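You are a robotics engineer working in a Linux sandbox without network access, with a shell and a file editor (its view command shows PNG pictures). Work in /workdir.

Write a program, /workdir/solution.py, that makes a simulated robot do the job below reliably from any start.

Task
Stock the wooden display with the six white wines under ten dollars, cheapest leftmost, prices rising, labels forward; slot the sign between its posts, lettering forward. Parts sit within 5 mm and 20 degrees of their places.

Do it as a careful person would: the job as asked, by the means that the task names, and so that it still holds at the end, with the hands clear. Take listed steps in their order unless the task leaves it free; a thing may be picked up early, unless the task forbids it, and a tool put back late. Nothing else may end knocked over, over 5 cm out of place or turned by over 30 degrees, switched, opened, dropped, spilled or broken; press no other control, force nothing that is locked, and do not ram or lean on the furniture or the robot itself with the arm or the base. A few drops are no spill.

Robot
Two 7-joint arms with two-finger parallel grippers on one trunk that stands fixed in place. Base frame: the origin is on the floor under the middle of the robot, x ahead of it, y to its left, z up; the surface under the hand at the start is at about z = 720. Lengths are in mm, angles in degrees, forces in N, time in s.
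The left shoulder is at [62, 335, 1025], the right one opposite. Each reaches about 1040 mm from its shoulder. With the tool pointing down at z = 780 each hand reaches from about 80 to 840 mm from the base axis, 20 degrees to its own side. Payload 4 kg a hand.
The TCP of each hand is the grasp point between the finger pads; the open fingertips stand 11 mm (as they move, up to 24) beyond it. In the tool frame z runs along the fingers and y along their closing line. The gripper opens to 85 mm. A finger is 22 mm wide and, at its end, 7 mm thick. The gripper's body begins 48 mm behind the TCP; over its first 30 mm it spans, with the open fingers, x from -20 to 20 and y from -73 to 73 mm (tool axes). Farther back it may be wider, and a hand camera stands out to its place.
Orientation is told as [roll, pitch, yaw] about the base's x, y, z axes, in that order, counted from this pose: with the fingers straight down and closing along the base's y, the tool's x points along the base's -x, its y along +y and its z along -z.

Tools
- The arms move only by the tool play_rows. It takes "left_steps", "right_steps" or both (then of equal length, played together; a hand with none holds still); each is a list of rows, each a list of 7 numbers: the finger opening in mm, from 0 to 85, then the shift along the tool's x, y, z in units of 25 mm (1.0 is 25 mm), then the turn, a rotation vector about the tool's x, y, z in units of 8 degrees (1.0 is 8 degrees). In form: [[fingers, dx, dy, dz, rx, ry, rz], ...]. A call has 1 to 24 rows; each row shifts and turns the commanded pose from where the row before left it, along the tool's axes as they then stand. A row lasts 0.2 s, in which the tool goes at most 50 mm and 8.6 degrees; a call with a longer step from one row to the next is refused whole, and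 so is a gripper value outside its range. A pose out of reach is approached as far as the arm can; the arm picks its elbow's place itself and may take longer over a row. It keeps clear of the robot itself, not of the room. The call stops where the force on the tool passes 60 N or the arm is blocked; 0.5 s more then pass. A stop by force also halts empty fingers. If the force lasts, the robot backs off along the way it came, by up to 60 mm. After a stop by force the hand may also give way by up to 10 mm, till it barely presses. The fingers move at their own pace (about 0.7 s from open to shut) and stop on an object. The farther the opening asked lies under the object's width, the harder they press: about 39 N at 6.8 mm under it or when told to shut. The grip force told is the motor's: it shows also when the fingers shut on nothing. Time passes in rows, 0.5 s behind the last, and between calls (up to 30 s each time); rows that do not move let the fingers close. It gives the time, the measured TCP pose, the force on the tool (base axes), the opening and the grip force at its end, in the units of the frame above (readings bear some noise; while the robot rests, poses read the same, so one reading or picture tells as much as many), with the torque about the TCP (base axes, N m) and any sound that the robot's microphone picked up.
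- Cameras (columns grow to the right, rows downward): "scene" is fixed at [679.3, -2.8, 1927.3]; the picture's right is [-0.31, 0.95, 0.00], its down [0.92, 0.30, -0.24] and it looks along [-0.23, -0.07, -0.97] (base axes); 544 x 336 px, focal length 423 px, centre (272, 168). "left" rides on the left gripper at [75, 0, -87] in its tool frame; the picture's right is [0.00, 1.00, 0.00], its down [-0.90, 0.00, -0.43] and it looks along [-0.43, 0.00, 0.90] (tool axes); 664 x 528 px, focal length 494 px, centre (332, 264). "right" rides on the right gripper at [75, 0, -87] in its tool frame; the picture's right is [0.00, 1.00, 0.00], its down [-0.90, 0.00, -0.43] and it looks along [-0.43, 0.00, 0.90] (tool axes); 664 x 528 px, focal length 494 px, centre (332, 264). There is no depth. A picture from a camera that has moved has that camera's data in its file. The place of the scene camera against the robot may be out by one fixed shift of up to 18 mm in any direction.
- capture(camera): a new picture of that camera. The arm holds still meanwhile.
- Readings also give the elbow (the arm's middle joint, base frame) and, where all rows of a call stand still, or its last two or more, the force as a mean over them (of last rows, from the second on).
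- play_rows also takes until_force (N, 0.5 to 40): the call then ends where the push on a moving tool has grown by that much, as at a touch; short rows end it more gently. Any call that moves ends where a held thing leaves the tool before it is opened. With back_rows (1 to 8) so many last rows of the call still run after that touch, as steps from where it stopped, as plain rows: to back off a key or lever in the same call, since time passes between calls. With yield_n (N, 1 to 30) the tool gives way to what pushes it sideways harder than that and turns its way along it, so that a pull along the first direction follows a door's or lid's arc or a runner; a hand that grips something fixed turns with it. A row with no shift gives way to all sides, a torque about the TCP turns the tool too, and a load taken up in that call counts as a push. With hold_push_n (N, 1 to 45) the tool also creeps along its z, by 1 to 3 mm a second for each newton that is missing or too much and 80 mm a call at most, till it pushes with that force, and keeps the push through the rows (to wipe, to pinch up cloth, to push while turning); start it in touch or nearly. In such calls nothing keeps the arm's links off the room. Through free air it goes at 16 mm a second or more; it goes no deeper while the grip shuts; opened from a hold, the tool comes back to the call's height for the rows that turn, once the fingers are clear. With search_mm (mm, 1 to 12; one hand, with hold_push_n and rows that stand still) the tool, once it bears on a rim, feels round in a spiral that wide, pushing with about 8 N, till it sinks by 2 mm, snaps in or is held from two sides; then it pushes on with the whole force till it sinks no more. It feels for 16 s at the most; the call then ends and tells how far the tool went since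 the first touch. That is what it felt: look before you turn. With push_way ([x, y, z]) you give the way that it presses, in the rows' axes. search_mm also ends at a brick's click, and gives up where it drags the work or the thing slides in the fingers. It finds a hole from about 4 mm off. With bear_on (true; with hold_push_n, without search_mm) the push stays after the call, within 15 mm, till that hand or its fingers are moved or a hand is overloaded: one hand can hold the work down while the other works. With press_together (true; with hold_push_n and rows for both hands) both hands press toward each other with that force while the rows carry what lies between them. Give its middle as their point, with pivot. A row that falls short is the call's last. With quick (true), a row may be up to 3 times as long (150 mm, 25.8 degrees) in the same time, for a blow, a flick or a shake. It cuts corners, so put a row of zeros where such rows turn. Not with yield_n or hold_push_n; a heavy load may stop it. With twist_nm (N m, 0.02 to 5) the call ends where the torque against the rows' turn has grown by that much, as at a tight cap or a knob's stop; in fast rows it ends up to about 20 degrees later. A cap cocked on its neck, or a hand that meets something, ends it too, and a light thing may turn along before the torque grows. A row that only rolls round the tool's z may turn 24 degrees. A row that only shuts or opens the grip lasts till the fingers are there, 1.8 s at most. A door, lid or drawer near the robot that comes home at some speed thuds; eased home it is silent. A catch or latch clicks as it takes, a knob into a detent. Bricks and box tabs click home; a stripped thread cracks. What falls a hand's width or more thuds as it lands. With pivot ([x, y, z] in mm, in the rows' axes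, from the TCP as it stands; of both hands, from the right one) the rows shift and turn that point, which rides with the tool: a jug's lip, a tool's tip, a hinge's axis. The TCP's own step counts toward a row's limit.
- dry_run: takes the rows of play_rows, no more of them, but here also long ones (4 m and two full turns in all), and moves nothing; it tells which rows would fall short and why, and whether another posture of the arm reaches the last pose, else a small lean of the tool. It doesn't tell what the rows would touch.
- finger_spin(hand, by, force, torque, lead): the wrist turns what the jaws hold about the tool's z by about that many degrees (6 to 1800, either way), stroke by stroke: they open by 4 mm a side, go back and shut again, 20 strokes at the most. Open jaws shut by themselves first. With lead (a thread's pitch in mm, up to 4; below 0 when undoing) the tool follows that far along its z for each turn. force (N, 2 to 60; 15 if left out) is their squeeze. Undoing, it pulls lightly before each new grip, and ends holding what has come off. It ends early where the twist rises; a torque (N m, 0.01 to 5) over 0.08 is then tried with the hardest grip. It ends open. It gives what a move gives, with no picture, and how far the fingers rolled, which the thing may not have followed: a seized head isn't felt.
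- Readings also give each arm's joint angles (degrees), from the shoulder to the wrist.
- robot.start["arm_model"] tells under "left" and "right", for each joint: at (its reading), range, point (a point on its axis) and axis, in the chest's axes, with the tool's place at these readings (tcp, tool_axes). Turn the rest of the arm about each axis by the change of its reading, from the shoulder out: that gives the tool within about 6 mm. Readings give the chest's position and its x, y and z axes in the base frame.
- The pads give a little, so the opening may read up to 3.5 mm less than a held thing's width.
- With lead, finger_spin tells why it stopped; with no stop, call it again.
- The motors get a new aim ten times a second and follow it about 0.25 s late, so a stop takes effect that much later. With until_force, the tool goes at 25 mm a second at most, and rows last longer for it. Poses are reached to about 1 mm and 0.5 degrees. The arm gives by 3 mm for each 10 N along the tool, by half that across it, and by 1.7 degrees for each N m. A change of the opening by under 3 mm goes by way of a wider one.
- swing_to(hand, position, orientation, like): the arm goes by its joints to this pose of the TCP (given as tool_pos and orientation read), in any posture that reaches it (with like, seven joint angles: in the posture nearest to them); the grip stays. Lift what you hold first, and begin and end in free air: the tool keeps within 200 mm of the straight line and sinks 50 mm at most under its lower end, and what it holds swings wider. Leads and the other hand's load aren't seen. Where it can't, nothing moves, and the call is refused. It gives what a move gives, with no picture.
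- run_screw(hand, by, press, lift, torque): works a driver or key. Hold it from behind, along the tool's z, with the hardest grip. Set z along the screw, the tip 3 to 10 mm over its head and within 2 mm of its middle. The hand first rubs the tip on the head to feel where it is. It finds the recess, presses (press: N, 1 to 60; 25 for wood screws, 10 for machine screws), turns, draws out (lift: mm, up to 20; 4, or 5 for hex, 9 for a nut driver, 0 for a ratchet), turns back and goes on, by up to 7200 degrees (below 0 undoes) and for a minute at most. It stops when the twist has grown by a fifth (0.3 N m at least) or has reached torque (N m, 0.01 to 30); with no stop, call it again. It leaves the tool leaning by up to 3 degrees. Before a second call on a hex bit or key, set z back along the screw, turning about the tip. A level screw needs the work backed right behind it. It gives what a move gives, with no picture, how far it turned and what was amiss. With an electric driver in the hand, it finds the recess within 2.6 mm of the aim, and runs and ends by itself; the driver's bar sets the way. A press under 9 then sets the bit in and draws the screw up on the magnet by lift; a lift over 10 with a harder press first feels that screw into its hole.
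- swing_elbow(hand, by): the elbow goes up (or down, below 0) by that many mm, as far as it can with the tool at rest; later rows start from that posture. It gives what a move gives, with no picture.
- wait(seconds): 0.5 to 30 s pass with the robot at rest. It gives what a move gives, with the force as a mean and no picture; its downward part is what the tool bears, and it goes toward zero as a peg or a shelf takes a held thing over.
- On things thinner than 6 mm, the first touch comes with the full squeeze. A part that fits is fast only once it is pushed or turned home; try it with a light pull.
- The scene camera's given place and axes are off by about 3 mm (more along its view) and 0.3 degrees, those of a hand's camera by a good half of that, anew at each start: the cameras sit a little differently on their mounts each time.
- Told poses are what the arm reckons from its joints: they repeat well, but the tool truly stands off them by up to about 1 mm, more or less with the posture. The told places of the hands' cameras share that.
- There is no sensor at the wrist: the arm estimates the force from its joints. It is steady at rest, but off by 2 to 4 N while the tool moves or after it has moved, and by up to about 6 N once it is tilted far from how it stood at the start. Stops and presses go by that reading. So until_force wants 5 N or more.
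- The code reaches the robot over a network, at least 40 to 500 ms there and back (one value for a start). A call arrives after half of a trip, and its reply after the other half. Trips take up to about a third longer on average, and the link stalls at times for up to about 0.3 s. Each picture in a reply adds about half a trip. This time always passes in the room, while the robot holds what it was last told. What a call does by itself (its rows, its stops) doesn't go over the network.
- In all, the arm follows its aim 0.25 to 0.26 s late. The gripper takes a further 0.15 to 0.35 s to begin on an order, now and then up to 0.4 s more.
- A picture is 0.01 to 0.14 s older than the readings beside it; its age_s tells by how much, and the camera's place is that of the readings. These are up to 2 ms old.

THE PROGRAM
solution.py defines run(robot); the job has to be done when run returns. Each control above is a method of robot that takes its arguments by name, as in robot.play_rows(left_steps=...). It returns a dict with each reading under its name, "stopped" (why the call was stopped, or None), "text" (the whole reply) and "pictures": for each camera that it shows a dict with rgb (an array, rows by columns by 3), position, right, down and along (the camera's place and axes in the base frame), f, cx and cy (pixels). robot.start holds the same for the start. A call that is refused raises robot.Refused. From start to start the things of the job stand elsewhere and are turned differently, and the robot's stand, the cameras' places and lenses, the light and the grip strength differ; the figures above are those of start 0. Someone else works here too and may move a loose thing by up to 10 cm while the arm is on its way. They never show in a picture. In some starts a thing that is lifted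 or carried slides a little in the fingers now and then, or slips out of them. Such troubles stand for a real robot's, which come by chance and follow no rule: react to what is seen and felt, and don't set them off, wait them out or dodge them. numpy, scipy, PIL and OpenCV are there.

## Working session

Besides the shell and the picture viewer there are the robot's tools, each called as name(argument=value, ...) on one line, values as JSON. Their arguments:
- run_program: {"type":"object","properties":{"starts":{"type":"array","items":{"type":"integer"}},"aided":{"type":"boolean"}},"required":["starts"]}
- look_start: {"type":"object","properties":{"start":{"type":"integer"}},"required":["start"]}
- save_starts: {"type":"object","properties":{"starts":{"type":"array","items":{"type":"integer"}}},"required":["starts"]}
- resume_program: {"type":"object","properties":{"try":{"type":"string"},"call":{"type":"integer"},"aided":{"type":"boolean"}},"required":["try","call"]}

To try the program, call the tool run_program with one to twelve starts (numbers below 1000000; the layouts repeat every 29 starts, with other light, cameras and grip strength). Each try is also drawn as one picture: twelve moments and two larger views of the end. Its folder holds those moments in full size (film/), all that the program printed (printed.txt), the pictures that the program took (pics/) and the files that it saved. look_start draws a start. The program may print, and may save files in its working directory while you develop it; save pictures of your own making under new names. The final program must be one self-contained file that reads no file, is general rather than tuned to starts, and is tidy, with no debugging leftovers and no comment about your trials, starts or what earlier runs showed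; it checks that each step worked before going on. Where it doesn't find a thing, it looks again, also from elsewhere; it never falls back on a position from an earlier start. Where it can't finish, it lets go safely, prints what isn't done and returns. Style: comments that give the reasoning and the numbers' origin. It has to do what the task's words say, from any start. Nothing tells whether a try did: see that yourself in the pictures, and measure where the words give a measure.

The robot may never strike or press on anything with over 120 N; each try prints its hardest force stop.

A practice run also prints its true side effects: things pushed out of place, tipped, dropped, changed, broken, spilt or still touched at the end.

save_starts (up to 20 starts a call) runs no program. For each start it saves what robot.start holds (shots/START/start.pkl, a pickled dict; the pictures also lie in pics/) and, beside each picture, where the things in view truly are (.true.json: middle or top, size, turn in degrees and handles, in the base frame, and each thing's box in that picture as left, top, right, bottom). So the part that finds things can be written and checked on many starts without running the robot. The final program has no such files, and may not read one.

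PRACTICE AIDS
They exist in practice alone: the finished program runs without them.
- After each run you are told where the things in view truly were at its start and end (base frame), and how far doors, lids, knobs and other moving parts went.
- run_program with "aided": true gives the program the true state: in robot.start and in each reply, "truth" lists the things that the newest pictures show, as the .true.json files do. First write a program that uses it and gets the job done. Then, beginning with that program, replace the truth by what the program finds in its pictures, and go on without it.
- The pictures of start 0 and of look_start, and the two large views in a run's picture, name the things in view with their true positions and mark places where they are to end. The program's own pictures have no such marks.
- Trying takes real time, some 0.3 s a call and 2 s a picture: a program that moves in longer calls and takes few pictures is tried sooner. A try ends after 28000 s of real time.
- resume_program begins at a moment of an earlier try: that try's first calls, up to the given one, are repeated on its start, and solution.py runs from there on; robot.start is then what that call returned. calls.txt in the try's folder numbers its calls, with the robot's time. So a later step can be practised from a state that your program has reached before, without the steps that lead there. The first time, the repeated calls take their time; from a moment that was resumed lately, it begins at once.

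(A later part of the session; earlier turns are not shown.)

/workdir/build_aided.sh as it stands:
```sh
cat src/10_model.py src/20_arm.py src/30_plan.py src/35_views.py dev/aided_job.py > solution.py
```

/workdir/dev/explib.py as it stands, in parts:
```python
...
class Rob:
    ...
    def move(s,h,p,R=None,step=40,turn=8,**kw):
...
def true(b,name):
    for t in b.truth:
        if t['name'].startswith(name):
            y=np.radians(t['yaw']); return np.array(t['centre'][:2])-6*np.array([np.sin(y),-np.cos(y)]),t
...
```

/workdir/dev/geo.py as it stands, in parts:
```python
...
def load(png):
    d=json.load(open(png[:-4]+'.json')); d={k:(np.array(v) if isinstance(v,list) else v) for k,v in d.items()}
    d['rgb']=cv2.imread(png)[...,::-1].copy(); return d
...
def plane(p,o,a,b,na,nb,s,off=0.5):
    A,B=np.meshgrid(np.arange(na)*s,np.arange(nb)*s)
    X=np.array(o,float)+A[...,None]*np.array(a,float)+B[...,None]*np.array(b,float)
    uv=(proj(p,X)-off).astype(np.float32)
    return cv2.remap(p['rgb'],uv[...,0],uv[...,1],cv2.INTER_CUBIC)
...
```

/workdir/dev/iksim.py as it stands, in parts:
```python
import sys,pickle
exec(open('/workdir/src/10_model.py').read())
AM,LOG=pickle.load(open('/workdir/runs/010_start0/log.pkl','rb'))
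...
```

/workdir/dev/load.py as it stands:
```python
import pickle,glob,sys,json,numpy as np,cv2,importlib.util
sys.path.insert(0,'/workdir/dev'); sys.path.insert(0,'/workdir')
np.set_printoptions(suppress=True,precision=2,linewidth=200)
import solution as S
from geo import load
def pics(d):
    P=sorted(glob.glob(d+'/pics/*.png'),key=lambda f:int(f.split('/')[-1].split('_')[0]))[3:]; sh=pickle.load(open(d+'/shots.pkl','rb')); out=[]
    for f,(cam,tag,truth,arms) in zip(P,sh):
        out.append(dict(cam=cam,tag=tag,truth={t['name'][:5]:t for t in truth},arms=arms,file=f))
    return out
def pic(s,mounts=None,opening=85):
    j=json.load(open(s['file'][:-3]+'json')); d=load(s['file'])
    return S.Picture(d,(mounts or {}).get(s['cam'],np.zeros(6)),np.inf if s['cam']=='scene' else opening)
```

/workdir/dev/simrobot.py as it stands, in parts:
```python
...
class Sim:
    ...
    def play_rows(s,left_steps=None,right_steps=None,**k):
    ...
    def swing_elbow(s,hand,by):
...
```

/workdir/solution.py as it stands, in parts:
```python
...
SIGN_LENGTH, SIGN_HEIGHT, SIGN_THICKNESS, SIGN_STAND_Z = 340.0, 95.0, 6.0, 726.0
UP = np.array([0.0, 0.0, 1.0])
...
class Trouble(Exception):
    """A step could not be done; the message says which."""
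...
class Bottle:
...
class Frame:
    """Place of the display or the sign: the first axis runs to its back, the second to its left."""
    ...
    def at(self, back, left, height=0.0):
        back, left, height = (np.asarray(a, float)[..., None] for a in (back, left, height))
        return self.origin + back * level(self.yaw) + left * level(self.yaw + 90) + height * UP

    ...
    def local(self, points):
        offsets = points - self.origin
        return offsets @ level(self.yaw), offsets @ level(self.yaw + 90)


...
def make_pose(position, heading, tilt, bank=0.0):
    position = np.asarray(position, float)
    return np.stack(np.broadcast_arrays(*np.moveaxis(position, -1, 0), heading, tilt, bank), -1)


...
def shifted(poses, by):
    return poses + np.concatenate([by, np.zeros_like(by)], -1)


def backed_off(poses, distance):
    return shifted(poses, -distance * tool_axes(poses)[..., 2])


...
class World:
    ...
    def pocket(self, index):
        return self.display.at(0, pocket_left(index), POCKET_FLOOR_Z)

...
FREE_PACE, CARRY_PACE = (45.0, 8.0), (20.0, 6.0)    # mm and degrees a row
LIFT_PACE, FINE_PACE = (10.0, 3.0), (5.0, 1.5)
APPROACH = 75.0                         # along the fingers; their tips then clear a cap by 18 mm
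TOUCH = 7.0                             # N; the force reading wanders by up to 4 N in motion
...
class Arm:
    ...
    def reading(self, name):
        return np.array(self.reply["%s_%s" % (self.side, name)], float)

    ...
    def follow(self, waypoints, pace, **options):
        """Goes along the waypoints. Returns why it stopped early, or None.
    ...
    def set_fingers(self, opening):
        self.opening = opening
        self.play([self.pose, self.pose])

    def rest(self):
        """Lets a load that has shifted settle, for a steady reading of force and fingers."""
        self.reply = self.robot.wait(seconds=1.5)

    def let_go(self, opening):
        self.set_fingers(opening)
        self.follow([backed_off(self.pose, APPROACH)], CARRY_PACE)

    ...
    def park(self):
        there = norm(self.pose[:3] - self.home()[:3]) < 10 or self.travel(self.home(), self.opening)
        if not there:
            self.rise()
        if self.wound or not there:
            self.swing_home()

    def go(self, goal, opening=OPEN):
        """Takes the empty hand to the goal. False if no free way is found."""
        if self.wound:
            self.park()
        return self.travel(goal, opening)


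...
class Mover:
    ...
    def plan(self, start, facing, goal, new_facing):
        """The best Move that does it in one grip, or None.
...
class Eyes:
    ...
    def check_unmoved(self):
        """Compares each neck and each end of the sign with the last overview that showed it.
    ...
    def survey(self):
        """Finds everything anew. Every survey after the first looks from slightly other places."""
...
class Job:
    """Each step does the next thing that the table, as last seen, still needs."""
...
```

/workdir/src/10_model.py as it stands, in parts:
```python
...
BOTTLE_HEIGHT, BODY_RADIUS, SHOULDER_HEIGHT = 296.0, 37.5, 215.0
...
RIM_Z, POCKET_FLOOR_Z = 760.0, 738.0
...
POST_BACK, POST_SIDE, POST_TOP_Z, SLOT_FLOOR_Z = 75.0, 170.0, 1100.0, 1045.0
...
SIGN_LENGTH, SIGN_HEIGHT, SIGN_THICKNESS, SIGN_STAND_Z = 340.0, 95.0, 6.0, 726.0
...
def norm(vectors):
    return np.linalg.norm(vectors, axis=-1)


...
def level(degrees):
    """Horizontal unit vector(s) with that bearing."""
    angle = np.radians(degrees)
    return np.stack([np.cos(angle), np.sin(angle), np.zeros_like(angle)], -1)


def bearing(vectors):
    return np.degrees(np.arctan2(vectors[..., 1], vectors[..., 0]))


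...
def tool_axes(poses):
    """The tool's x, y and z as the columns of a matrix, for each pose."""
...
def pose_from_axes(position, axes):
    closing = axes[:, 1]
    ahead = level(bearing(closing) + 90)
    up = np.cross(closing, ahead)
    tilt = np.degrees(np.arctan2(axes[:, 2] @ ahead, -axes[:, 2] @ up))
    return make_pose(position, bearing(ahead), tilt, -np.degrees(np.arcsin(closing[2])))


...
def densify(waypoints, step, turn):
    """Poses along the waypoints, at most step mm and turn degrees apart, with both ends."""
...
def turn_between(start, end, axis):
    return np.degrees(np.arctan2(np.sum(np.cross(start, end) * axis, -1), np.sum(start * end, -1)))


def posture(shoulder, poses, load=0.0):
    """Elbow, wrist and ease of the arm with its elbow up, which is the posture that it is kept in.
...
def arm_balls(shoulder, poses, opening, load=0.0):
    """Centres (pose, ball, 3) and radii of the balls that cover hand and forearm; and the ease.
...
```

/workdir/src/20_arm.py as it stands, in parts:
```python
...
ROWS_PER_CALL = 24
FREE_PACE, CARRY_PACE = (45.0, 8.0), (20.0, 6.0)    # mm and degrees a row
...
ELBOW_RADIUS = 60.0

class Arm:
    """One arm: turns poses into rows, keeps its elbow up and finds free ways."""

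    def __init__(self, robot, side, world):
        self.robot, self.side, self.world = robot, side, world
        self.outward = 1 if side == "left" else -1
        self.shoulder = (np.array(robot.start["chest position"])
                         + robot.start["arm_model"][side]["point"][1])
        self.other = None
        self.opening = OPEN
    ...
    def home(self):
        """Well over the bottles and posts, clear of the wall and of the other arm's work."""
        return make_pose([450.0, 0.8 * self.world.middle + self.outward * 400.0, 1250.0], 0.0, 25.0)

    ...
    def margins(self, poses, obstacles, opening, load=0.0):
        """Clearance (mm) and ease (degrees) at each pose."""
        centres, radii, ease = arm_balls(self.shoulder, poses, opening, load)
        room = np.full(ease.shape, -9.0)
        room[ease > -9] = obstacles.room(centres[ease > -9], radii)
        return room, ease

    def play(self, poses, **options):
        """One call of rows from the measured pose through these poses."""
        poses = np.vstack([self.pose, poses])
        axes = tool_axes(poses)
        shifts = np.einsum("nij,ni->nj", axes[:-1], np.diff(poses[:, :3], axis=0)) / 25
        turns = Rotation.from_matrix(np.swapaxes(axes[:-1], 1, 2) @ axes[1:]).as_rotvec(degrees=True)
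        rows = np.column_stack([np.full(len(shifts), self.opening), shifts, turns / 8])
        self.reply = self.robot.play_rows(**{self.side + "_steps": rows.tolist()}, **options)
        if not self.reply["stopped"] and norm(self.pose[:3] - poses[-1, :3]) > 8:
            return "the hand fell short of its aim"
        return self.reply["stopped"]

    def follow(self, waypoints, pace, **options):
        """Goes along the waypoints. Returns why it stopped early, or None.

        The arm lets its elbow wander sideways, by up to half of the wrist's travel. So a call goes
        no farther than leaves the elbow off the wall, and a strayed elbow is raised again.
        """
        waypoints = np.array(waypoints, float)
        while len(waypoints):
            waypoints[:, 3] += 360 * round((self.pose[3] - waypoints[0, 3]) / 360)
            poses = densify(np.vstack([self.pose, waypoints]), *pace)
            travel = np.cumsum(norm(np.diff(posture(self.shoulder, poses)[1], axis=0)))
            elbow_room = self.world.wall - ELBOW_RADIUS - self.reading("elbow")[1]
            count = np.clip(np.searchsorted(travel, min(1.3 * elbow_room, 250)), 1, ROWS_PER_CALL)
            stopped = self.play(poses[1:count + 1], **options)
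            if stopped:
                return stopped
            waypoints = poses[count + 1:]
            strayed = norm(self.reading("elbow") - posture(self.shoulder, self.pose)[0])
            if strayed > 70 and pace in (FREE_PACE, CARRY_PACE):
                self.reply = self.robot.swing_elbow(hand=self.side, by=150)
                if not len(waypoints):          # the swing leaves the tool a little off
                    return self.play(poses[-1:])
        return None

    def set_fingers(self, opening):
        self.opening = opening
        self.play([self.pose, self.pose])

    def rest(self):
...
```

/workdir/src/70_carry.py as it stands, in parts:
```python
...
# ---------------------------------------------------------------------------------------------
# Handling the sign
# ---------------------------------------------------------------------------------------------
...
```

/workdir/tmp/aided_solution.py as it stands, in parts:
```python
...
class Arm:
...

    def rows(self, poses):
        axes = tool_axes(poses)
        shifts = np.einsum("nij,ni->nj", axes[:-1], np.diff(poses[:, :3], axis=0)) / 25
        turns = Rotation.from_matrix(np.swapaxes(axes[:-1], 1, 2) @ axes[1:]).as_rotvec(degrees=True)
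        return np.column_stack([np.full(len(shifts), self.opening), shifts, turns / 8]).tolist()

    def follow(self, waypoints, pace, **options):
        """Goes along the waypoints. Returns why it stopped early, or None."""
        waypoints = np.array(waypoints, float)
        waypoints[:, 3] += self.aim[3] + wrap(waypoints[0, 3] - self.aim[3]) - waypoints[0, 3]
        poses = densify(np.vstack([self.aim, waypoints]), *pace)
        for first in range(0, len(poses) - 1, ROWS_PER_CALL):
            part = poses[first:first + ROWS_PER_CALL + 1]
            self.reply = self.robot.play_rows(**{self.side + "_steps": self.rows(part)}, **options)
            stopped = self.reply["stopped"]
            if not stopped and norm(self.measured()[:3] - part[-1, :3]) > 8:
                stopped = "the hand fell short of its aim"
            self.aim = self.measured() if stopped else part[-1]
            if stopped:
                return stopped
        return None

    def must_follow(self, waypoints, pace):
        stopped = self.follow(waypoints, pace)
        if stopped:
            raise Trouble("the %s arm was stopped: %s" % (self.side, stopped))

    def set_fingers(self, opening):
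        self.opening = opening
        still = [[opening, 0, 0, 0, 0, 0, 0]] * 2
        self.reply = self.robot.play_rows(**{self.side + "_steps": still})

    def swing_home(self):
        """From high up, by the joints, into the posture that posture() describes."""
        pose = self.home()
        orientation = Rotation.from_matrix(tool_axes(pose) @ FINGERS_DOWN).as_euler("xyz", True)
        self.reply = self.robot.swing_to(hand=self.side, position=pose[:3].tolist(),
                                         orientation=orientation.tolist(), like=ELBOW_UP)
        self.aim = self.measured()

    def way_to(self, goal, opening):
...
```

```bash
cd /workdir && ls runs/023_start8 && sed -n '274,298p;344,358p' runs/023_start8/calls.txt | cut -c1-200; cat runs/023_start8/printed.txt
```

```text
calls.txt
film
film.png
log.txt
mounts.pkl
pics
printed.txt
shots.pkl
solution.py
274 562.4 s play_rows
275 562.8 s capture
276 565.8 s play_rows
277 576.5 s play_rows
278 578.6 s play_rows
279 580.0 s swing_elbow
280 581.9 s play_rows
281 582.3 s capture
282 586.5 s play_rows
283 588.5 s play_rows
284 592.1 s play_rows
285 593.5 s swing_elbow
286 596.2 s play_rows
287 598.0 s play_rows
288 599.2 s play_rows
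289 604.9 s play_rows
290 610.6 s play_rows
291 616.3 s play_rows
292 618.2 s play_rows
293 620.2 s play_rows
294 622.0 s play_rows
295 624.2 s swing_elbow
296 625.3 s play_rows
297 627.5 s play_rows
298 630.1 s swing_elbow
344 716.6 s play_rows
345 727.0 s play_rows
346 729.2 s play_rows
347 730.7 s swing_elbow
348 731.8 s play_rows
349 732.3 s capture
350 736.7 s play_rows
351 738.2 s swing_elbow
352 739.5 s play_rows
353 741.4 s play_rows
354 743.8 s play_rows
355 745.8 s play_rows
356 748.3 s play_rows
357 750.8 s play_rows
358 752.6 s play_rows
Trouble: the sign didn't get to the posts.
Trouble: the sign didn't get to the posts.
Done: from the left $5.99, $6.99, $7.49, $8.49, $8.99, $9.79
```

View /workdir/runs/023_start8/film.png

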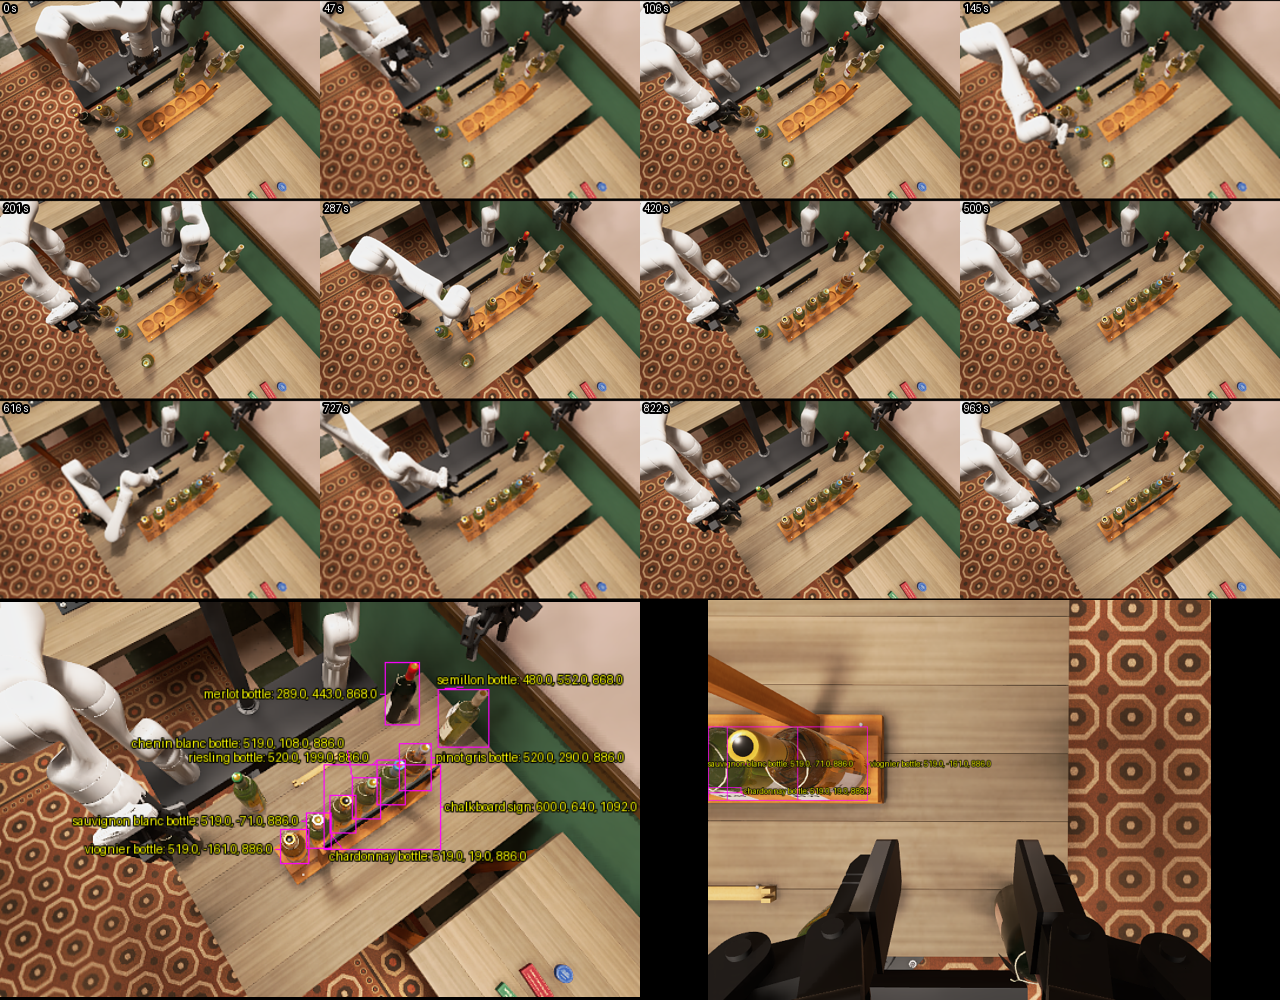

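```bash
cd /workdir && cat > dev/exp_pivot.py <<'EOF'

def run(robot):
    import pickle
    np.set_printoptions(suppress=True, precision=1, linewidth=200)
    robot.start['arm_model'] = pickle.load(open('/workdir/shots/2/start.pkl','rb'))['arm_model']
    j = Job(robot); w = j.world; w.in_doubt = False
    def truth():
        r = robot.capture(camera='right'); T = {t['name'][:5]: t for t in r['truth']}
        if 'chalk' not in T:
            r = robot.capture(camera='scene'); T = {t['name'][:5]: t for t in r['truth']}
        return T.get('chalk')
    t = truth(); print(t)
    sx, sy = t['centre'][:2]
    w.display = Frame(np.array([sx + 210., sy, 0]), 0.); w.sign = Frame(np.array([sx, sy, 726.]), 0.)
    for (x, y), f in [((-20, 378), -166), ((-20, -248), 156), ((-20, -506), 140), ((171, 487), -150)]: w.bottles.append(Bottle(np.array([sx + x, sy + y, 720.]), f))
    for i in range(6): w.bottles.append(Bottle(w.pocket(i), 180.))
    arm = j.arms[0]
    for out in (40, 65, 90, 120):
        pose = make_pose(w.sign.at(0, out, 80), -90, 24)
        print('go', arm.go(backed_off(pose, APPROACH), 40) if out == 40 else arm.follow([backed_off(pose, 40)], CARRY_PACE))
        arm.follow([pose], CARRY_PACE); arm.set_fingers(0)
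        f0 = arm.reading('ft_force'), arm.reading('torque')
        print(out, 'stop', arm.follow([shifted(arm.pose, 14 * UP)], LIFT_PACE)); arm.rest(); arm.rest()
        t = truth(); print('   ', t and (t['centre'], t['foot_top_z'], t['tilt']), arm.reading('ft_force') - f0[0], 100 * (arm.reading('torque') - f0[1]), arm.reading('finger_gap'), arm.reading('gripper_force'))
        arm.follow([shifted(arm.pose, -14 * UP)], FINE_PACE, until_force=TOUCH); arm.set_fingers(40); arm.follow([backed_off(arm.pose, 40)], CARRY_PACE)
EOF
cat src/*.py dev/exp_pivot.py > solution.py; ls runs | tail -15
```

```text
020_start14
021_start11
022_start2
023_start1
023_start12
023_start13
023_start14
023_start15
023_start18
023_start19
023_start3
023_start35
023_start4
023_start8
023_start9
```

resume_program(try="022_start2", call=348, aided=true)

```text
start 2: the program ran to its end; ended at 758 s after 43 calls; force stops 1, the hardest at 60 N; side effects: none; picture: runs/024_start2/film.png
truly, at the start (base frame, mm): pinot gris bottle middle [340.0, 472.0, 868.0], turned 132.0 degrees; riesling bottle middle [386.0, -151.0, 868.0], turned 159.0 degrees; chenin blanc bottle middle [526.0, -559.0, 868.0], turned 57.0 degrees; chardonnay bottle middle [377.0, 228.0, 868.0], turned -164.0 degrees; sauvignon blanc bottle middle [502.0, 298.0, 868.0], turned 140.0 degrees; viognier bottle middle [481.0, -388.0, 868.0], turned -87.0 degrees; chalkboard sign middle [315.0, -35.0, 773.0], turned -90.0 degrees; muscadet bottle middle [289.0, -283.0, 868.0], turned -114.0 degrees; merlot bottle middle [289.0, 343.0, 868.0], turned -76.0 degrees
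truly, at the end (base frame, mm): pinot gris bottle middle [517.0, 188.0, 886.0], turned -90.0 degrees; riesling bottle middle [517.0, 98.0, 886.0], turned -91.0 degrees; chenin blanc bottle middle [519.0, 9.0, 886.0], turned -89.0 degrees; chardonnay bottle middle [518.0, -82.0, 886.0], turned -88.0 degrees; sauvignon blanc bottle middle [519.0, -172.0, 886.0], turned -88.0 degrees; viognier bottle middle [521.0, -261.0, 886.0], turned -91.0 degrees; chalkboard sign middle [315.0, -36.0, 773.0], turned -90.0 degrees; merlot bottle middle [289.0, 343.0, 868.0], turned -76.0 degrees; muscadet bottle middle [289.0, -283.0, 868.0], turned -114.0 degrees; semillon bottle middle [480.0, 452.0, 868.0], turned -60.0 degrees
{'name': 'chalkboard sign', 'centre': [315.0, -35.0, 773.0], 'size': [340.0, 6.0, 95.0], 'yaw': -90.0, 'tilt': 0, 'foot_top_z': [726.0, 821.0]}
go True
40 stop None
    ([314.0, -36.0, 787.0], [739.0, 835.0], 0) [ 0.6 -0.9 -3.2] [ -5.   1. -15.] 6.1 33.8
go None
65 stop None
    ([314.0, -35.0, 787.0], [739.0, 836.0], 0) [ 0.9 -1.3 -0.9] [ 35.  11. -19.] 6.1 33.6
go None
90 stop None
    ([314.0, -36.0, 787.0], [738.0, 835.0], 1) [ 0.3  0.  -1.7] [  5. -32.   4.] 6.1 34.5
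go None
120 stop None
    ([314.0, -35.0, 786.0], [737.0, 835.0], 1) [ 0.1  1.9 -1.3] [21. -9. -4.] 6.1 33.3
```

```bash
cd /workdir && cp -r src src_onehand_bak && python - <<'EOF'
def sub(f,a,b):
    s=open(f).read(); assert s.count(a)==1,(f,a,s.count(a)); open(f,'w').write(s.replace(a,b))
sub('src/10_model.py','''    closing = axes[:, 1]
    ahead = level(bearing(closing) + 90)
    up = np.cross(closing, ahead)
    tilt = np.degrees(np.arctan2(axes[:, 2] @ ahead, -axes[:, 2] @ up))
    return make_pose(position, bearing(ahead), tilt, -np.degrees(np.arcsin(closing[2])))
''','''    closing, along = axes[..., 1], axes[..., 2]
    ahead = level(bearing(closing) + 90)
    tilt = turn_between(np.cross(ahead, closing), along, closing)
    return make_pose(position, bearing(ahead), tilt, -np.degrees(np.arcsin(closing[..., 2])))
''')
sub('src/20_arm.py','''    def play(self, poses, **options):
        """One call of rows from the measured pose through these poses."""
        poses = np.vstack([self.pose, poses])
        axes = tool_axes(poses)
        shifts = np.einsum("nij,ni->nj", axes[:-1], np.diff(poses[:, :3], axis=0)) / 25
        turns = Rotation.from_matrix(np.swapaxes(axes[:-1], 1, 2) @ axes[1:]).as_rotvec(degrees=True)
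        rows = np.column_stack([np.full(len(shifts), self.opening), shifts, turns / 8])
        self.reply = self.robot.play_rows(**{self.side + "_steps": rows.tolist()}, **options)
        if not self.reply["stopped"] and norm(self.pose[:3] - poses[-1, :3]) > 8:
            return "the hand fell short of its aim"
        return self.reply["stopped"]

    def follow(self, waypoints, pace, **options):
        """Goes along the waypoints. Returns why it stopped early, or None.

        The arm lets its elbow wander sideways, by up to half of the wrist's travel. So a call goes
        no farther than leaves the elbow off the wall, and a strayed elbow is raised again.
        """
        waypoints = np.array(waypoints, float)
        while len(waypoints):
            waypoints[:, 3] += 360 * round((self.pose[3] - waypoints[0, 3]) / 360)
            poses = densify(np.vstack([self.pose, waypoints]), *pace)
            travel = np.cumsum(norm(np.diff(posture(self.shoulder, poses)[1], axis=0)))
            elbow_room = self.world.wall - ELBOW_RADIUS - self.reading("elbow")[1]
            count = np.clip(np.searchsorted(travel, min(1.3 * elbow_room, 250)), 1, ROWS_PER_CALL)
            stopped = self.play(poses[1:count + 1], **options)
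            if stopped:
                return stopped
            waypoints = poses[count + 1:]
            strayed = norm(self.reading("elbow") - posture(self.shoulder, self.pose)[0])
            if strayed > 70 and pace in (FREE_PACE, CARRY_PACE):
                self.reply = self.robot.swing_elbow(hand=self.side, by=150)
                if not len(waypoints):          # the swing leaves the tool a little off
                    return self.play(poses[-1:])
        return None

    def set_fingers(self, opening):
        self.opening = opening
        self.play([self.pose, self.pose])
''','''    def rows(self, poses):
        """The rows from the measured pose through these poses."""
        poses = np.vstack([self.pose, poses])
        axes = tool_axes(poses)
        shifts = np.einsum("nij,ni->nj", axes[:-1], np.diff(poses[:, :3], axis=0))
        turns = Rotation.from_matrix(np.swapaxes(axes[:-1], 1, 2) @ axes[1:]).as_rotvec(True)
        return np.column_stack([np.full(len(shifts), self.opening), shifts / 25, turns / 8])

    def rows_in_one_call(self, poses):
        """The arm lets its elbow wander sideways, by up to half of the wrist's travel. So a call
        goes no farther than leaves the elbow off the wall, nor farther than 250 mm."""
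        wrists = posture(self.shoulder, np.vstack([self.pose, poses]))[1]
        travel = np.cumsum(norm(np.diff(wrists, axis=0)))
        elbow_room = self.world.wall - ELBOW_RADIUS - self.reading("elbow")[1]
        return np.clip(np.searchsorted(travel, min(1.3 * elbow_room, 250)), 1, ROWS_PER_CALL)

    def raise_strayed_elbow(self):
        strayed = norm(self.reading("elbow") - posture(self.shoulder, self.pose)[0]) > 70
        if strayed:
            self.reply = self.robot.swing_elbow(hand=self.side, by=150)
        return strayed

    def follow(self, waypoints, pace, **options):
        """Goes along the waypoints. Returns why it stopped early, or None."""
        waypoints = np.array(waypoints, float)
        while len(waypoints):
            waypoints[:, 3] += 360 * round((self.pose[3] - waypoints[0, 3]) / 360)
            poses = densify(np.vstack([self.pose, waypoints]), *pace)[1:]
            count = self.rows_in_one_call(poses)
            stopped = play({self: poses[:count]}, **options)
            if stopped:
                return stopped
            waypoints = poses[count:]
            if pace in (FREE_PACE, CARRY_PACE) and self.raise_strayed_elbow():
                if not len(waypoints):          # the swing leaves the tool a little off
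                    return play({self: poses[-1:]})
        return None

    def set_fingers(self, opening):
        self.opening = opening
        play({self: [self.pose, self.pose]})
''')
sub('src/20_arm.py','''class Arm:
''','''def play(ways, **options):
    """One call that takes each arm through its poses. Returns why it stopped early, or None."""
    steps = {arm.side + "_steps": arm.rows(poses).tolist() for arm, poses in ways.items()}
    reply = next(iter(ways)).robot.play_rows(**steps, **options)
    for arm in ways:
        arm.reply = reply
    if not reply["stopped"] and any(norm((arm.pose - ways[arm][-1])[:3]) > 8 for arm in ways):
        return "the hand fell short of its aim"
    return reply["stopped"]


class Arm:
''')
s=open('src/70_carry.py').read(); i=s.index('# Handling the sign'); i=s.rindex('\n\n\n# ----',0,i)
open('src/70_carry.py','w').write(s[:i]+'\n')
EOF
cat > src/50_sign.py <<'EOF'


# ---------------------------------------------------------------------------------------------
# Planning the sign's move. Its place is the middle of its lower edge and three turns in degrees:
# about the upright, about its length (the lean) and in its own plane (the pitch).
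# ---------------------------------------------------------------------------------------------

SIGN_GRIP = SIGN_HEIGHT - 12.0          # the pads lie on the board, the tilted palm just over it
SIGN_OPENING = 40.0
SLOT_END = 171.0                        # from the display's middle: 1 mm of play at each end
ENTRY_PITCH, ENTRY_DEPTH = 4.0, 12.0    # one corner is that deep while the other is as far above
ENTRY_OUT = SLOT_END - 7.0              # the middle of the slot's opening, which is 13 mm long
HOVER_Z = POST_TOP_Z + ENTRY_DEPTH


def sign_place(middle, axes):
    return np.r_[middle, Rotation.from_matrix(axes).as_euler("ZYX", degrees=True)]


def sign_axes(places):
    """Its back, its left and its up as the columns of a matrix, for each place."""
    return Rotation.from_euler("ZYX", places[..., 3:], degrees=True).as_matrix()


@dataclass
class SignGrip:
    """A hand on the sign: the tool's pose while the sign has that place."""
    arm: Arm
    pose: np.ndarray
    place: np.ndarray

    def poses_at(self, places):
        turns = sign_axes(places) @ sign_axes(self.place).T
        positions = places[..., :3] + turns @ (self.pose - self.place)[:3]
        return pose_from_axes(positions, turns @ tool_axes(self.pose))


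@dataclass
class SignWay:
    """The sign's way from its stand into the slots, with its right corner first."""
    stand: Frame
    display: Frame
    lean: float                         # toward the robot over the slots, where the reach needs it

    def place(self, back, out, height, pitch):
        """With the lower right corner there in the display's frame, and the left end raised by
        the pitch. The deeper it is in the slots, the less it may lean."""
        lean = self.lean * np.interp(POST_TOP_Z - height, [ENTRY_DEPTH, 45], [1, 0.25])
        place = np.r_[self.display.at(back, -out, height), self.display.yaw, -lean, pitch]
        return shifted(place, SIGN_LENGTH / 2 * sign_axes(place)[:, 1])

    def over_stand(self, height):
        return sign_place(self.stand.at(0, 0, height), self.stand.axes)

    def up(self):
        """Out of the stand, up in front of the bottles, over them and to well before the posts."""
        over_caps = POCKET_FLOOR_Z + BOTTLE_HEIGHT + 45
        return [self.over_stand(130), self.place(-90, SIGN_LENGTH / 2, over_caps, 0),
                self.place(POST_BACK - 45, ENTRY_OUT, HOVER_Z, ENTRY_PITCH)]

    def down(self):
        return [self.place(POST_BACK, ENTRY_OUT, HOVER_Z, ENTRY_PITCH),
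                self.place(POST_BACK, SLOT_END, POST_TOP_Z - ENTRY_DEPTH, 0),
                self.place(POST_BACK, SIGN_LENGTH / 2, SLOT_FLOOR_Z, 0)]


def sign_grips(arm, way):
    """(worth, grip) of the free grips of the top edge, on the arm's own half of it.

    Up to 120 mm from the middle, the pads of one hand can bear the sign alone. The fingers must
    lie in its plane. They are tilted along it, away from the arm's side: the more so, the lower
    the wrist stays at the posts, and the more it is twisted at the stand.
    """
    places = densify([way.over_stand(0)] + way.up() + way.down(), 20, 5)
    obstacles, found = arm.obstacles(way.stand, arm.other.home()), []
    for out, tilt in itertools.product(np.arange(40, 121, 20), np.arange(0.0, 52.0, 3.0)):
        point = way.stand.at(0, arm.outward * out, SIGN_GRIP)
        grip = SignGrip(arm, make_pose(point, way.stand.yaw - 90 * arm.outward, tilt), places[0])
        poses = grip.poses_at(places)
        poses = np.vstack([poses, backed_off(poses[[0, -1]], APPROACH / 2)])
        room, ease = arm.margins(poses, obstacles, SIGN_OPENING)
        if room.min() > 8:
            found.append((min(ease.min(), 10) + min(room.min(), 30) / 5 - tilt / 50, grip))
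    return found


def sign_plans(world, arms):
    """(way, grips) for both hands, the best first. The weaker hand's grip counts the most."""
    found = []
    for lean in (0.0, 4.0, 8.0, 12.0):
        way = SignWay(world.sign, world.display, lean)
        lefts, rights = (sign_grips(arm, way) for arm in arms)
        for left_worth, left in lefts if rights else []:
            beside_left = left.arm.other.obstacles(world.sign, left.pose)
            poses = np.array([right.pose for _, right in rights])
            rooms = left.arm.other.margins(poses, beside_left, SIGN_OPENING)[0]
            for right_worth, right in itertools.compress(rights, rooms > 8):
                worths = sorted([left_worth, right_worth])
                found.append((worths[0] + worths[1] / 4 - lean / 3, way, [left, right]))
    return [plan[1:] for plan in sorted(found, key=lambda plan: -plan[0])]
EOF
cat > tmp/two2.py <<'EOF'
import sys,time; sys.path.insert(0,'/workdir/dev')
from load import *
for sx,sy in [(315,-85),(315,-35),(315,15),(315,65),(315,115),(315,165),(365,-85),(365,-35),(365,15),(365,65),(365,115),(365,165),(415,-85),(415,-35),(415,15),(415,65),(415,165)]:
    class R: start=pickle.load(open('/workdir/shots/2/start.pkl','rb'))
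    j=S.Job(R); w=j.world; w.in_doubt=False
    w.display=S.Frame(np.array([sx+210.,sy,0]),0.); w.sign=S.Frame(np.array([sx,sy,726.]),0.)
    for (x,y),f in [((-20,378),-166),((-20,-248),156),((-20,-506),140),((171,487),-150)]: w.bottles.append(S.Bottle(np.array([sx+x,sy+y,720.]),f))
    for i in range(6): w.bottles.append(S.Bottle(w.pocket(i),180.))
    t=time.time(); P=S.sign_plans(w,j.arms); t=time.time()-t
    if not P: print(sx,sy,'none'); continue
    way,G=P[0]; places=S.densify([way.over_stand(0)]+way.up()+way.down(),20,5); line=''
    for g in G:
        room,ease=g.arm.margins(g.poses_at(places),g.arm.obstacles(w.sign,g.arm.other.home()),40)
        line+=' | out %.0f tilt %.0f room %.0f ease %.1f at %d/%d'%(g.pose[1]-sy,g.pose[4],room.min(),ease.min(),ease.argmin(),len(ease))
    print(sx,sy,len(P),'lean',way.lean,line,'%.1fs'%t)
EOF
cat src/*.py > solution.py && python - <<'EOF'
import solution as S, numpy as np
r=np.random.default_rng(0); P=np.c_[r.normal(size=(50,3)),r.uniform(-170,170,50),r.uniform(-20,100,50),r.uniform(-30,30,50)]
print(abs(S.pose_from_axes(P[:,:3],S.tool_axes(P))-P).max())
EOF
python tmp/two2.py
```

```text
4.263256414560601e-14
315 -85 1793 lean 8.0  | out 120 tilt 21 room 31 ease 7.8 at 0/33 | out -80 tilt 3 room 62 ease 5.6 at 0/33 3.9s
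315 -35 1673 lean 8.0  | out 120 tilt 15 room 30 ease 6.2 at 0/33 | out -80 tilt 9 room 55 ease 7.1 at 0/33 3.8s
315 15 1337 lean 8.0  | out 100 tilt 12 room 47 ease 5.1 at 0/33 | out -100 tilt 12 room 30 ease 8.3 at 0/33 3.7s
315 65 885 lean 8.0  | out 100 tilt 6 room 46 ease 3.8 at 0/33 | out -100 tilt 18 room 15 ease 8.0 at 0/33 3.4s
315 115 451 lean 8.0  | out 120 tilt 0 room 27 ease 1.1 at 0/33 | out -80 tilt 21 room 20 ease 8.0 at 0/33 3.4s
315 165 141 lean 8.0  | out 120 tilt 27 room 33 ease -1.1 at 0/33 | out -40 tilt 30 room 17 ease 8.9 at 0/33 3.5s
365 -85 840 lean 12.0  | out 120 tilt 27 room 32 ease 12.1 at 0/33 | out -40 tilt 21 room 56 ease 8.6 at 0/33 2.9s
365 -35 634 lean 12.0  | out 120 tilt 24 room 32 ease 9.6 at 0/33 | out -40 tilt 24 room 43 ease 10.7 at 0/33 2.8s
365 15 367 lean 12.0  | out 120 tilt 21 room 31 ease 7.8 at 0/33 | out -40 tilt 27 room 30 ease 13.3 at 0/33 3.2s
365 65 98 lean 12.0  | out 120 tilt 18 room 30 ease 6.6 at 0/33 | out -40 tilt 30 room 17 ease 15.0 at 0/33 2.8s
365 115 none
365 165 none
415 -85 none
415 -35 none
415 15 none
415 65 none
415 165 none
```

```bash
cd /workdir && cat > tmp/two3.py <<'EOF'
import sys,time,itertools,collections; sys.path.insert(0,'/workdir/dev')
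from load import *
c=collections.Counter()
for k in range(20):
    T={t['name'][:5]:t for t in (lambda j:j['things'] if isinstance(j,dict) else j)(json.load(open(glob.glob(f'/workdir/shots/{k}/pics/*scene.true.json')[0])))}
    c[tuple(T['chalk']['centre'][:2])]+=1
print(sorted(c.items()))
for sx,sy in [(415,-85),(365,115)]:
    class R: start=pickle.load(open('/workdir/shots/2/start.pkl','rb'))
    j=S.Job(R); w=j.world; w.in_doubt=False
    w.display=S.Frame(np.array([sx+210.,sy,0]),0.); w.sign=S.Frame(np.array([sx,sy,726.]),0.)
    for (x,y),f in [((-20,378),-166),((-20,-248),156),((-20,-506),140),((171,487),-150)]: w.bottles.append(S.Bottle(np.array([sx+x,sy+y,720.]),f))
    for i in range(6): w.bottles.append(S.Bottle(w.pocket(i),180.))
    for arm in j.arms:
      for lean in (12,):
        way=S.SignWay(w.sign,w.display,lean); places=S.densify([way.over_stand(0)]+way.up()+way.down(),20,5)
        ob=arm.obstacles(w.sign,arm.other.home())
        for out in (0,40,120):
            line=''
            for tilt in range(18,52,3):
                g=S.SignGrip(arm,S.make_pose(w.sign.at(0,arm.outward*out,83),-90*arm.outward,tilt),places[0]); P=g.poses_at(places)
                cen,rad,ease=S.arm_balls(arm.shoulder,P,40); room=ob.room(cen,rad)
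                line+=' %d:%.0f/%.0f@%d'%(tilt,room.min(),ease.min(),ease.argmin())
            print(sx,sy,arm.side,lean,out,line)
EOF
python tmp/two3.py
```

```text
[((315.0, -35.0), 3), ((315.0, 15.0), 1), ((315.0, 65.0), 3), ((315.0, 165.0), 1), ((365.0, -85.0), 1), ((365.0, -35.0), 6), ((365.0, 15.0), 1), ((365.0, 65.0), 3), ((415.0, -85.0), 1)]
415 -85 left 12 0  18:63/-14@24 21:63/-14@24 24:63/-14@25 27:64/-14@25 30:64/-14@26 33:64/-14@26 36:65/-14@28 39:65/-14@28 42:66/-14@28 45:66/-7@28 48:62/4@0 51:57/-1@0
415 -85 left 12 40  18:63/-14@25 21:63/-14@25 24:63/-14@26 27:64/-14@27 30:64/-14@27 33:64/-14@31 36:61/-14@28 39:55/-14@28 42:50/-2@28 45:45/5@0 48:37/1@0 51:27/-4@0
415 -85 left 12 120  18:30/-14@26 21:31/-14@27 24:32/-14@27 27:32/-14@28 30:33/-14@28 33:34/-14@28 36:19/0@28 39:4/7@28 42:-12/4@0 45:-27/-0@0 48:-39/-4@0 51:-46/-8@0
415 -85 right 12 0  18:63/-14@28 21:63/-14@32 24:63/-14@32 27:59/-14@32 30:43/-0@32 33:28/6@32 36:12/10@32 39:-4/7@0 42:-19/2@0 45:-34/-2@0 48:-46/-5@0 51:-52/-8@0
415 -85 right 12 40  18:63/-14@32 21:56/-14@32 24:43/-14@32 27:30/-1@32 30:17/5@32 33:3/9@32 36:-10/10@0 39:-22/6@0 42:-33/1@0 45:-43/-2@0 48:-43/-5@0 51:-45/-8@0
415 -85 right 12 120  18:1/-14@32 21:-10/-7@32 24:-20/-1@32 27:-29/3@32 30:-36/6@32 33:-41/9@32 36:-40/8@0 39:-48/4@0 42:-53/1@0 45:-57/-2@0 48:-60/-4@0 51:-61/-6@0
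365 115 left 12 0  18:63/10@0 21:63/9@0 24:63/8@0 27:64/7@0 30:64/6@0 33:64/5@0 36:65/-1@0 39:65/-6@0 42:66/-10@0 45:66/-13@0 48:62/-17@0 51:57/-20@0
365 115 left 12 40  18:63/8@0 21:63/7@0 24:63/6@0 27:64/5@0 30:64/5@0 33:64/3@0 36:61/-2@0 39:55/-6@0 42:50/-10@0 45:45/-13@0 48:37/-16@0 51:27/-18@0
365 115 left 12 120  18:30/6@0 21:31/6@0 24:32/5@0 27:32/5@0 30:33/6@0 33:34/2@0 36:19/-1@0 39:4/-5@0 42:-12/-7@0 45:-27/-10@0 48:-39/-12@0 51:-46/-14@0
365 115 right 12 0  18:63/-14@26 21:63/-14@27 24:63/-14@28 27:59/-14@28 30:43/-14@32 33:28/-6@32 36:12/6@32 39:-4/13@32 42:-19/9@0 45:-34/3@0 48:-46/-2@0 51:-52/-7@0
365 115 right 12 40  18:63/-14@28 21:56/-14@31 24:43/-14@32 27:30/-14@32 30:17/3@32 33:3/10@32 36:-10/16@32 39:-22/11@0 42:-33/4@0 45:-43/-2@0 48:-43/-6@0 51:-45/-10@0
365 115 right 12 120  18:1/-6@32 21:-10/4@32 24:-20/11@32 27:-29/14@0 30:-36/14@0 33:-41/12@0 36:-40/8@0 39:-48/2@0 42:-53/-4@0 45:-57/-9@0 48:-60/-13@0 51:-61/-16@0
```

```bash
cd /workdir && python - <<'EOF'
def sub(f,a,b):
    s=open(f).read(); assert s.count(a)==1,(f,a,s.count(a)); open(f,'w').write(s.replace(a,b))
sub('src/50_sign.py','''        poses = grip.poses_at(places)
        poses = np.vstack([poses, backed_off(poses[[0, -1]], APPROACH / 2)])
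''','''        poses = np.vstack([backed_off(grip.pose, APPROACH), grip.poses_at(places)])
''')
sub('src/50_sign.py','np.arange(40, 121, 20)','np.arange(0, 121, 20)')
EOF
cat src/*.py > solution.py; python tmp/two2.py
```

```text
315 -85 2037 lean 8.0  | out 120 tilt 21 room 31 ease 7.8 at 0/33 | out -80 tilt 0 room 62 ease 7.1 at 0/33 4.8s
315 -35 1881 lean 12.0  | out 120 tilt 12 room 29 ease 8.0 at 0/33 | out -100 tilt 0 room 44 ease 10.2 at 0/33 4.5s
315 15 1589 lean 12.0  | out 120 tilt 3 room 27 ease 8.2 at 0/33 | out -120 tilt 3 room 26 ease 11.8 at 0/33 4.7s
315 65 1194 lean 12.0  | out 100 tilt 0 room 44 ease 6.8 at 0/33 | out -120 tilt 12 room 11 ease 9.8 at 0/33 4.7s
315 115 891 lean 8.0  | out 100 tilt 0 room 44 ease 2.5 at 0/33 | out -120 tilt 12 room 11 ease 11.1 at 32/33 4.8s
315 165 420 lean 8.0  | out 120 tilt 27 room 33 ease -1.1 at 0/33 | out -20 tilt 33 room 14 ease 10.2 at 0/33 3.9s
365 -85 1357 lean 8.0  | out 120 tilt 33 room 34 ease 9.3 at 28/33 | out -20 tilt 21 room 63 ease 9.9 at 0/33 4.3s
365 -35 1366 lean 12.0  | out 120 tilt 18 room 30 ease 10.3 at 28/33 | out -80 tilt 15 room 44 ease 11.8 at 0/33 3.6s
365 15 1008 lean 12.0  | out 120 tilt 15 room 30 ease 10.0 at 0/33 | out -60 tilt 21 room 37 ease 12.6 at 0/33 3.5s
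365 65 517 lean 12.0  | out 120 tilt 9 room 28 ease 9.1 at 28/33 | out -60 tilt 24 room 24 ease 8.5 at 32/33 3.3s
365 115 130 lean 12.0  | out 120 tilt 30 room 33 ease 5.6 at 0/33 | out 0 tilt 36 room 12 ease 6.1 at 32/33 3.0s
365 165 none
415 -85 48 lean 12.0  | out 80 tilt 42 room 23 ease 7.0 at 28/33 | out -20 tilt 33 room 14 ease 7.6 at 32/33 2.8s
415 -35 44 lean 12.0  | out 100 tilt 36 room 36 ease 6.3 at 28/33 | out 0 tilt 36 room 12 ease 5.0 at 32/33 2.6s
415 15 none
415 65 none
415 165 none
```

```bash
cd /workdir && cat > src/75_slot.py <<'EOF'


# ---------------------------------------------------------------------------------------------
# Handling the sign
# ---------------------------------------------------------------------------------------------

SLOT_PACE, CREEP_PACE = (2.5, 0.4), (0.6, 0.4)      # a stop comes 0.25 s late: by 3 mm, by 0.8 mm


class SignHandler:
    """Slots the sign with both hands. Held at two points it can't turn between the pads, so the
    hands' poses tell where it is and a touch at its corners is felt; nor does it fall if one hand
    loses its hold."""

    def __init__(self, eyes, way, grips):
        self.eyes, self.world, self.way, self.grips = eyes, eyes.world, way, grips
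        self.arms = [grip.arm for grip in grips]

    @property
    def holding(self):
        return [abs(arm.reading("finger_gap") - SIGN_THICKNESS) < 3.5 for arm in self.arms]

    @property
    def place(self):
        """By the turn and shift that best take the hands from their grips to where they are."""
        def marks(poses):
            points = np.vstack([pose[:3] + 20 * np.vstack([tool_axes(pose).T, -tool_axes(pose).T])
                                for pose in poses])
            return points.mean(0), points - points.mean(0)

        (then, before), (now, after) = marks(g.pose for g in self.grips), marks(a.pose for a in self.arms)
        turn, start = Rotation.align_vectors(after, before)[0].as_matrix(), self.grips[0].place
        return sign_place(now + turn @ (start[:3] - then), turn @ sign_axes(start))

    def move(self, places, pace, **options):
        """Takes the sign through these places. Returns why it stopped early, or None.

        In each call the hands make one and the same rigid move from where they are, so that no
        strain builds up between them.
        """
        while len(places):
            here = self.place
            places = densify(np.vstack([here, places]), *pace)[1:]
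            ways = {arm: SignGrip(arm, arm.pose, here).poses_at(places) for arm in self.arms}
            count = min(arm.rows_in_one_call(poses) for arm, poses in ways.items())
            stopped = play({arm: poses[:count] for arm, poses in ways.items()}, **options)
            if stopped:
                return stopped
            places = places[count:]
            for arm in self.arms if pace == CARRY_PACE else []:
                arm.raise_strayed_elbow()
        return None

    def set_fingers(self, opening):
        for arm in self.arms:
            arm.opening = opening
        play({arm: [arm.pose, arm.pose] for arm in self.arms})

    def corners(self):
        """The lower corners, right and left."""
        if not all(self.holding):
            raise Trouble("the sign slipped out of the fingers")
        place = self.place
        return place[:3] + np.outer([-1, 1], sign_axes(place)[:, 1]) * SIGN_LENGTH / 2

    def feel(self, pace, *where):
        self.move([self.way.place(*where)], pace, until_force=TOUCH)
        return self.corners()

    def try_slots(self, back):
        """Corner first, since a level sign has only 1 mm of play. With the right corner in its
        slot and touching that slot's end, the left corner is sure to be over its own slot."""
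        inside, entered = POST_TOP_Z - ENTRY_DEPTH, POST_TOP_Z - ENTRY_DEPTH / 2
        self.feel(FINE_PACE, back, ENTRY_OUT, HOVER_Z, ENTRY_PITCH)
        if self.feel(SLOT_PACE, back, ENTRY_OUT, inside, ENTRY_PITCH)[0, 2] > entered:
            return False
        corner = self.feel(CREEP_PACE, back, SLOT_END + 5, inside, ENTRY_PITCH)[0]
        out = -self.way.display.local(corner)[1] - 1.5
        self.move([self.way.place(back, out, inside, ENTRY_PITCH)], SLOT_PACE)
        if self.feel(SLOT_PACE, back, out, inside, 0)[1, 2] > entered:
            return False
        self.feel(SLOT_PACE, POST_BACK, out, POST_TOP_Z - 45, 0)
        for _ in range(3):              # the slots' sides may rub enough to stop the arms early
            if self.feel(SLOT_PACE, POST_BACK, out, SLOT_FLOOR_Z - 3, 0)[:, 2].max() < SLOT_FLOOR_Z + 3:
                return True
        return False

    def draw_out(self):
        back, left = self.way.display.local(self.corners()[0])
        self.move([self.way.place(back, -left, HOVER_Z, 0)], FINE_PACE)

    def put_back(self):
        """From anywhere on its way up, or over the slots, down into its stand."""
        way = np.array([self.way.over_stand(30)] + self.way.up())
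        self.move(list(way[way[:, 2] < self.place[2] - 5][::-1]), CARRY_PACE)
        self.move([self.way.over_stand(-2)], FINE_PACE, until_force=TOUCH)

    def slot(self):
        for _ in range(3):
            stopped = self.move([p for p in self.way.up() if p[2] > self.place[2] - 5], CARRY_PACE)
            if not stopped:
                break
        else:
            raise Trouble("the sign didn't get to the posts: %s" % stopped)
        # The slots leave 2.5 mm on each side of the board, so these offsets cover 7 mm either way.
        for offset in (0, 2.5, -2.5, 0, 5, -5):
            if self.try_slots(POST_BACK + offset):
                return
            self.draw_out()
        raise Trouble("the sign doesn't go into its slots")

    def take(self):
        for grip in self.grips:
            if grip.arm.follow([grip.pose], CARRY_PACE, until_force=TOUCH):
                raise Trouble("a hand touched something on its way to the sign")
        self.set_fingers(0)
        if not all(self.holding):
            raise Trouble("the fingers missed the sign")

    def run(self):
        """False if a hand finds no way to its grip."""
        if not all(grip.arm.go(backed_off(grip.pose, APPROACH), SIGN_OPENING) for grip in self.grips):
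            return False
        self.eyes.check_unmoved()
        try:
            self.take()
            try:
                self.slot()
            except Trouble:
                if any(self.holding):
                    self.put_back()
                raise
        except Trouble:
            for arm in self.arms:
                arm.let_go(SIGN_OPENING)
            raise
        self.set_fingers(SIGN_OPENING)
        self.move([self.way.place(POST_BACK, SIGN_LENGTH / 2, HOVER_Z, 0)], LIFT_PACE)
        return True
EOF
cat > dev/exp_sign.py <<'EOF'

def run(robot):
    import pickle
    np.set_printoptions(suppress=True, precision=1, linewidth=220)
    robot.start['arm_model'] = pickle.load(open('/workdir/shots/2/start.pkl','rb'))['arm_model']
    class Proxy:
        Refused = robot.Refused; start = robot.start; H = None
        def __getattr__(self, name):
            def call(**k):
                r = getattr(robot, name)(**k)
                if Proxy.H and name != 'capture':
                    h = Proxy.H
                    for a in h.arms: a.reply = r
                    p = h.place; b, l = h.way.display.local(p[:3])
                    print('%.0f' % r['time_s'], name[:5], len(k.get('left_steps', k.get('right_steps', []))), np.r_[b, l, p[2:]], *[np.r_[a.reading('ft_force'), a.reading('finger_gap')].round() for a in h.arms], (r['stopped'] or '')[:60])
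                    if name == 'swing_elbow' or r['stopped'] or VERBOSE: print('       ', *[a.reading('joint angles').round() for a in h.arms])
                return r
            return call
    j = Job(Proxy()); w = j.world; w.in_doubt = False
    def truth():
        r = robot.capture(camera='scene'); T = {t['name'][:5]: t for t in r['truth']}
        return T.get('chalk')
    j.eyes.survey()
    t = truth(); print(t, w.sign, w.display)
    way, grips = sign_plans(w, j.arms)[0]; print(way.lean, [g.pose for g in grips])
    h = SignHandler(j.eyes, way, grips); take = h.take
    def t2(): Proxy.H = h; take()
    h.take = t2
    print(h.run()); Proxy.H = None
    w.sign = Frame(w.display.at(POST_BACK, 0, SLOT_FLOOR_Z), w.display.yaw)
    for a in j.arms: a.park()
    print(truth())
VERBOSE = False
EOF
cat src/*.py dev/exp_sign.py > solution.py; python -m py_compile solution.py
```

```text
(no output)
```

resume_program(try="023_start8", call=276, aided=true)

```text
start 8: the program crashed; ended at 598 s after 22 calls; force stops 0; side effects: none; picture: runs/025_start8/film.png
truly, at the start (base frame, mm): pinot gris bottle middle [454.0, 421.0, 868.0], turned -43.0 degrees; riesling bottle middle [490.0, -309.0, 868.0], turned 50.0 degrees; chenin blanc bottle middle [706.0, -280.0, 868.0], turned -2.0 degrees; chardonnay bottle middle [433.0, 159.0, 868.0], turned 167.0 degrees; sauvignon blanc bottle middle [334.0, 301.0, 868.0], turned 104.0 degrees; viognier bottle middle [335.0, -326.0, 868.0], turned 86.0 degrees; chalkboard sign middle [315.0, 65.0, 773.0], turned -90.0 degrees; muscadet bottle middle [289.0, -183.0, 868.0], turned -114.0 degrees
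truly, at the end (base frame, mm): pinot gris bottle middle [520.0, 290.0, 886.0], turned -90.0 degrees; riesling bottle middle [520.0, 199.0, 886.0], turned -89.0 degrees; chenin blanc bottle middle [519.0, 108.0, 886.0], turned -90.0 degrees; chardonnay bottle middle [519.0, 19.0, 886.0], turned -93.0 degrees; sauvignon blanc bottle middle [519.0, -71.0, 886.0], turned -90.0 degrees; viognier bottle middle [519.0, -161.0, 886.0], turned -90.0 degrees; chalkboard sign middle [315.0, 65.0, 773.0], turned -90.0 degrees; semillon bottle middle [480.0, 552.0, 868.0], turned -60.0 degrees; merlot bottle middle [289.0, 443.0, 868.0], turned -76.0 degrees
Traceback (most recent call last):
  File "solution.py", line 1950, in run
    j.eyes.survey()
    ~~~~~~~~~~~~~^^
  File "solution.py", line 1458, in survey
    (bottles, sign), scatter = self.look_round(scatter), 25
                               ~~~~~~~~~~~~~~~^^^^^^^^^
  File "solution.py", line 1437, in look_round
    arm.park()
    ~~~~~~~~^^
  File "solution.py", line 498, in park
    self.swing_home()
    ~~~~~~~~~~~~~~~^^
  File "solution.py", line 446, in swing_home
    self.reply = self.robot.swing_to(hand=self.side, position=pose[:3].tolist(),
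                 ~~~~~~~~~~~~~~~~~~~^^^^^^^^^^^^^^^^^^^^^^^^^^^^^^^^^^^^^^^^^^^^
  File "solution.py", line 1937, in call
    r = getattr(robot, name)(**k)
Refused: it found no way there; nothing moved
```

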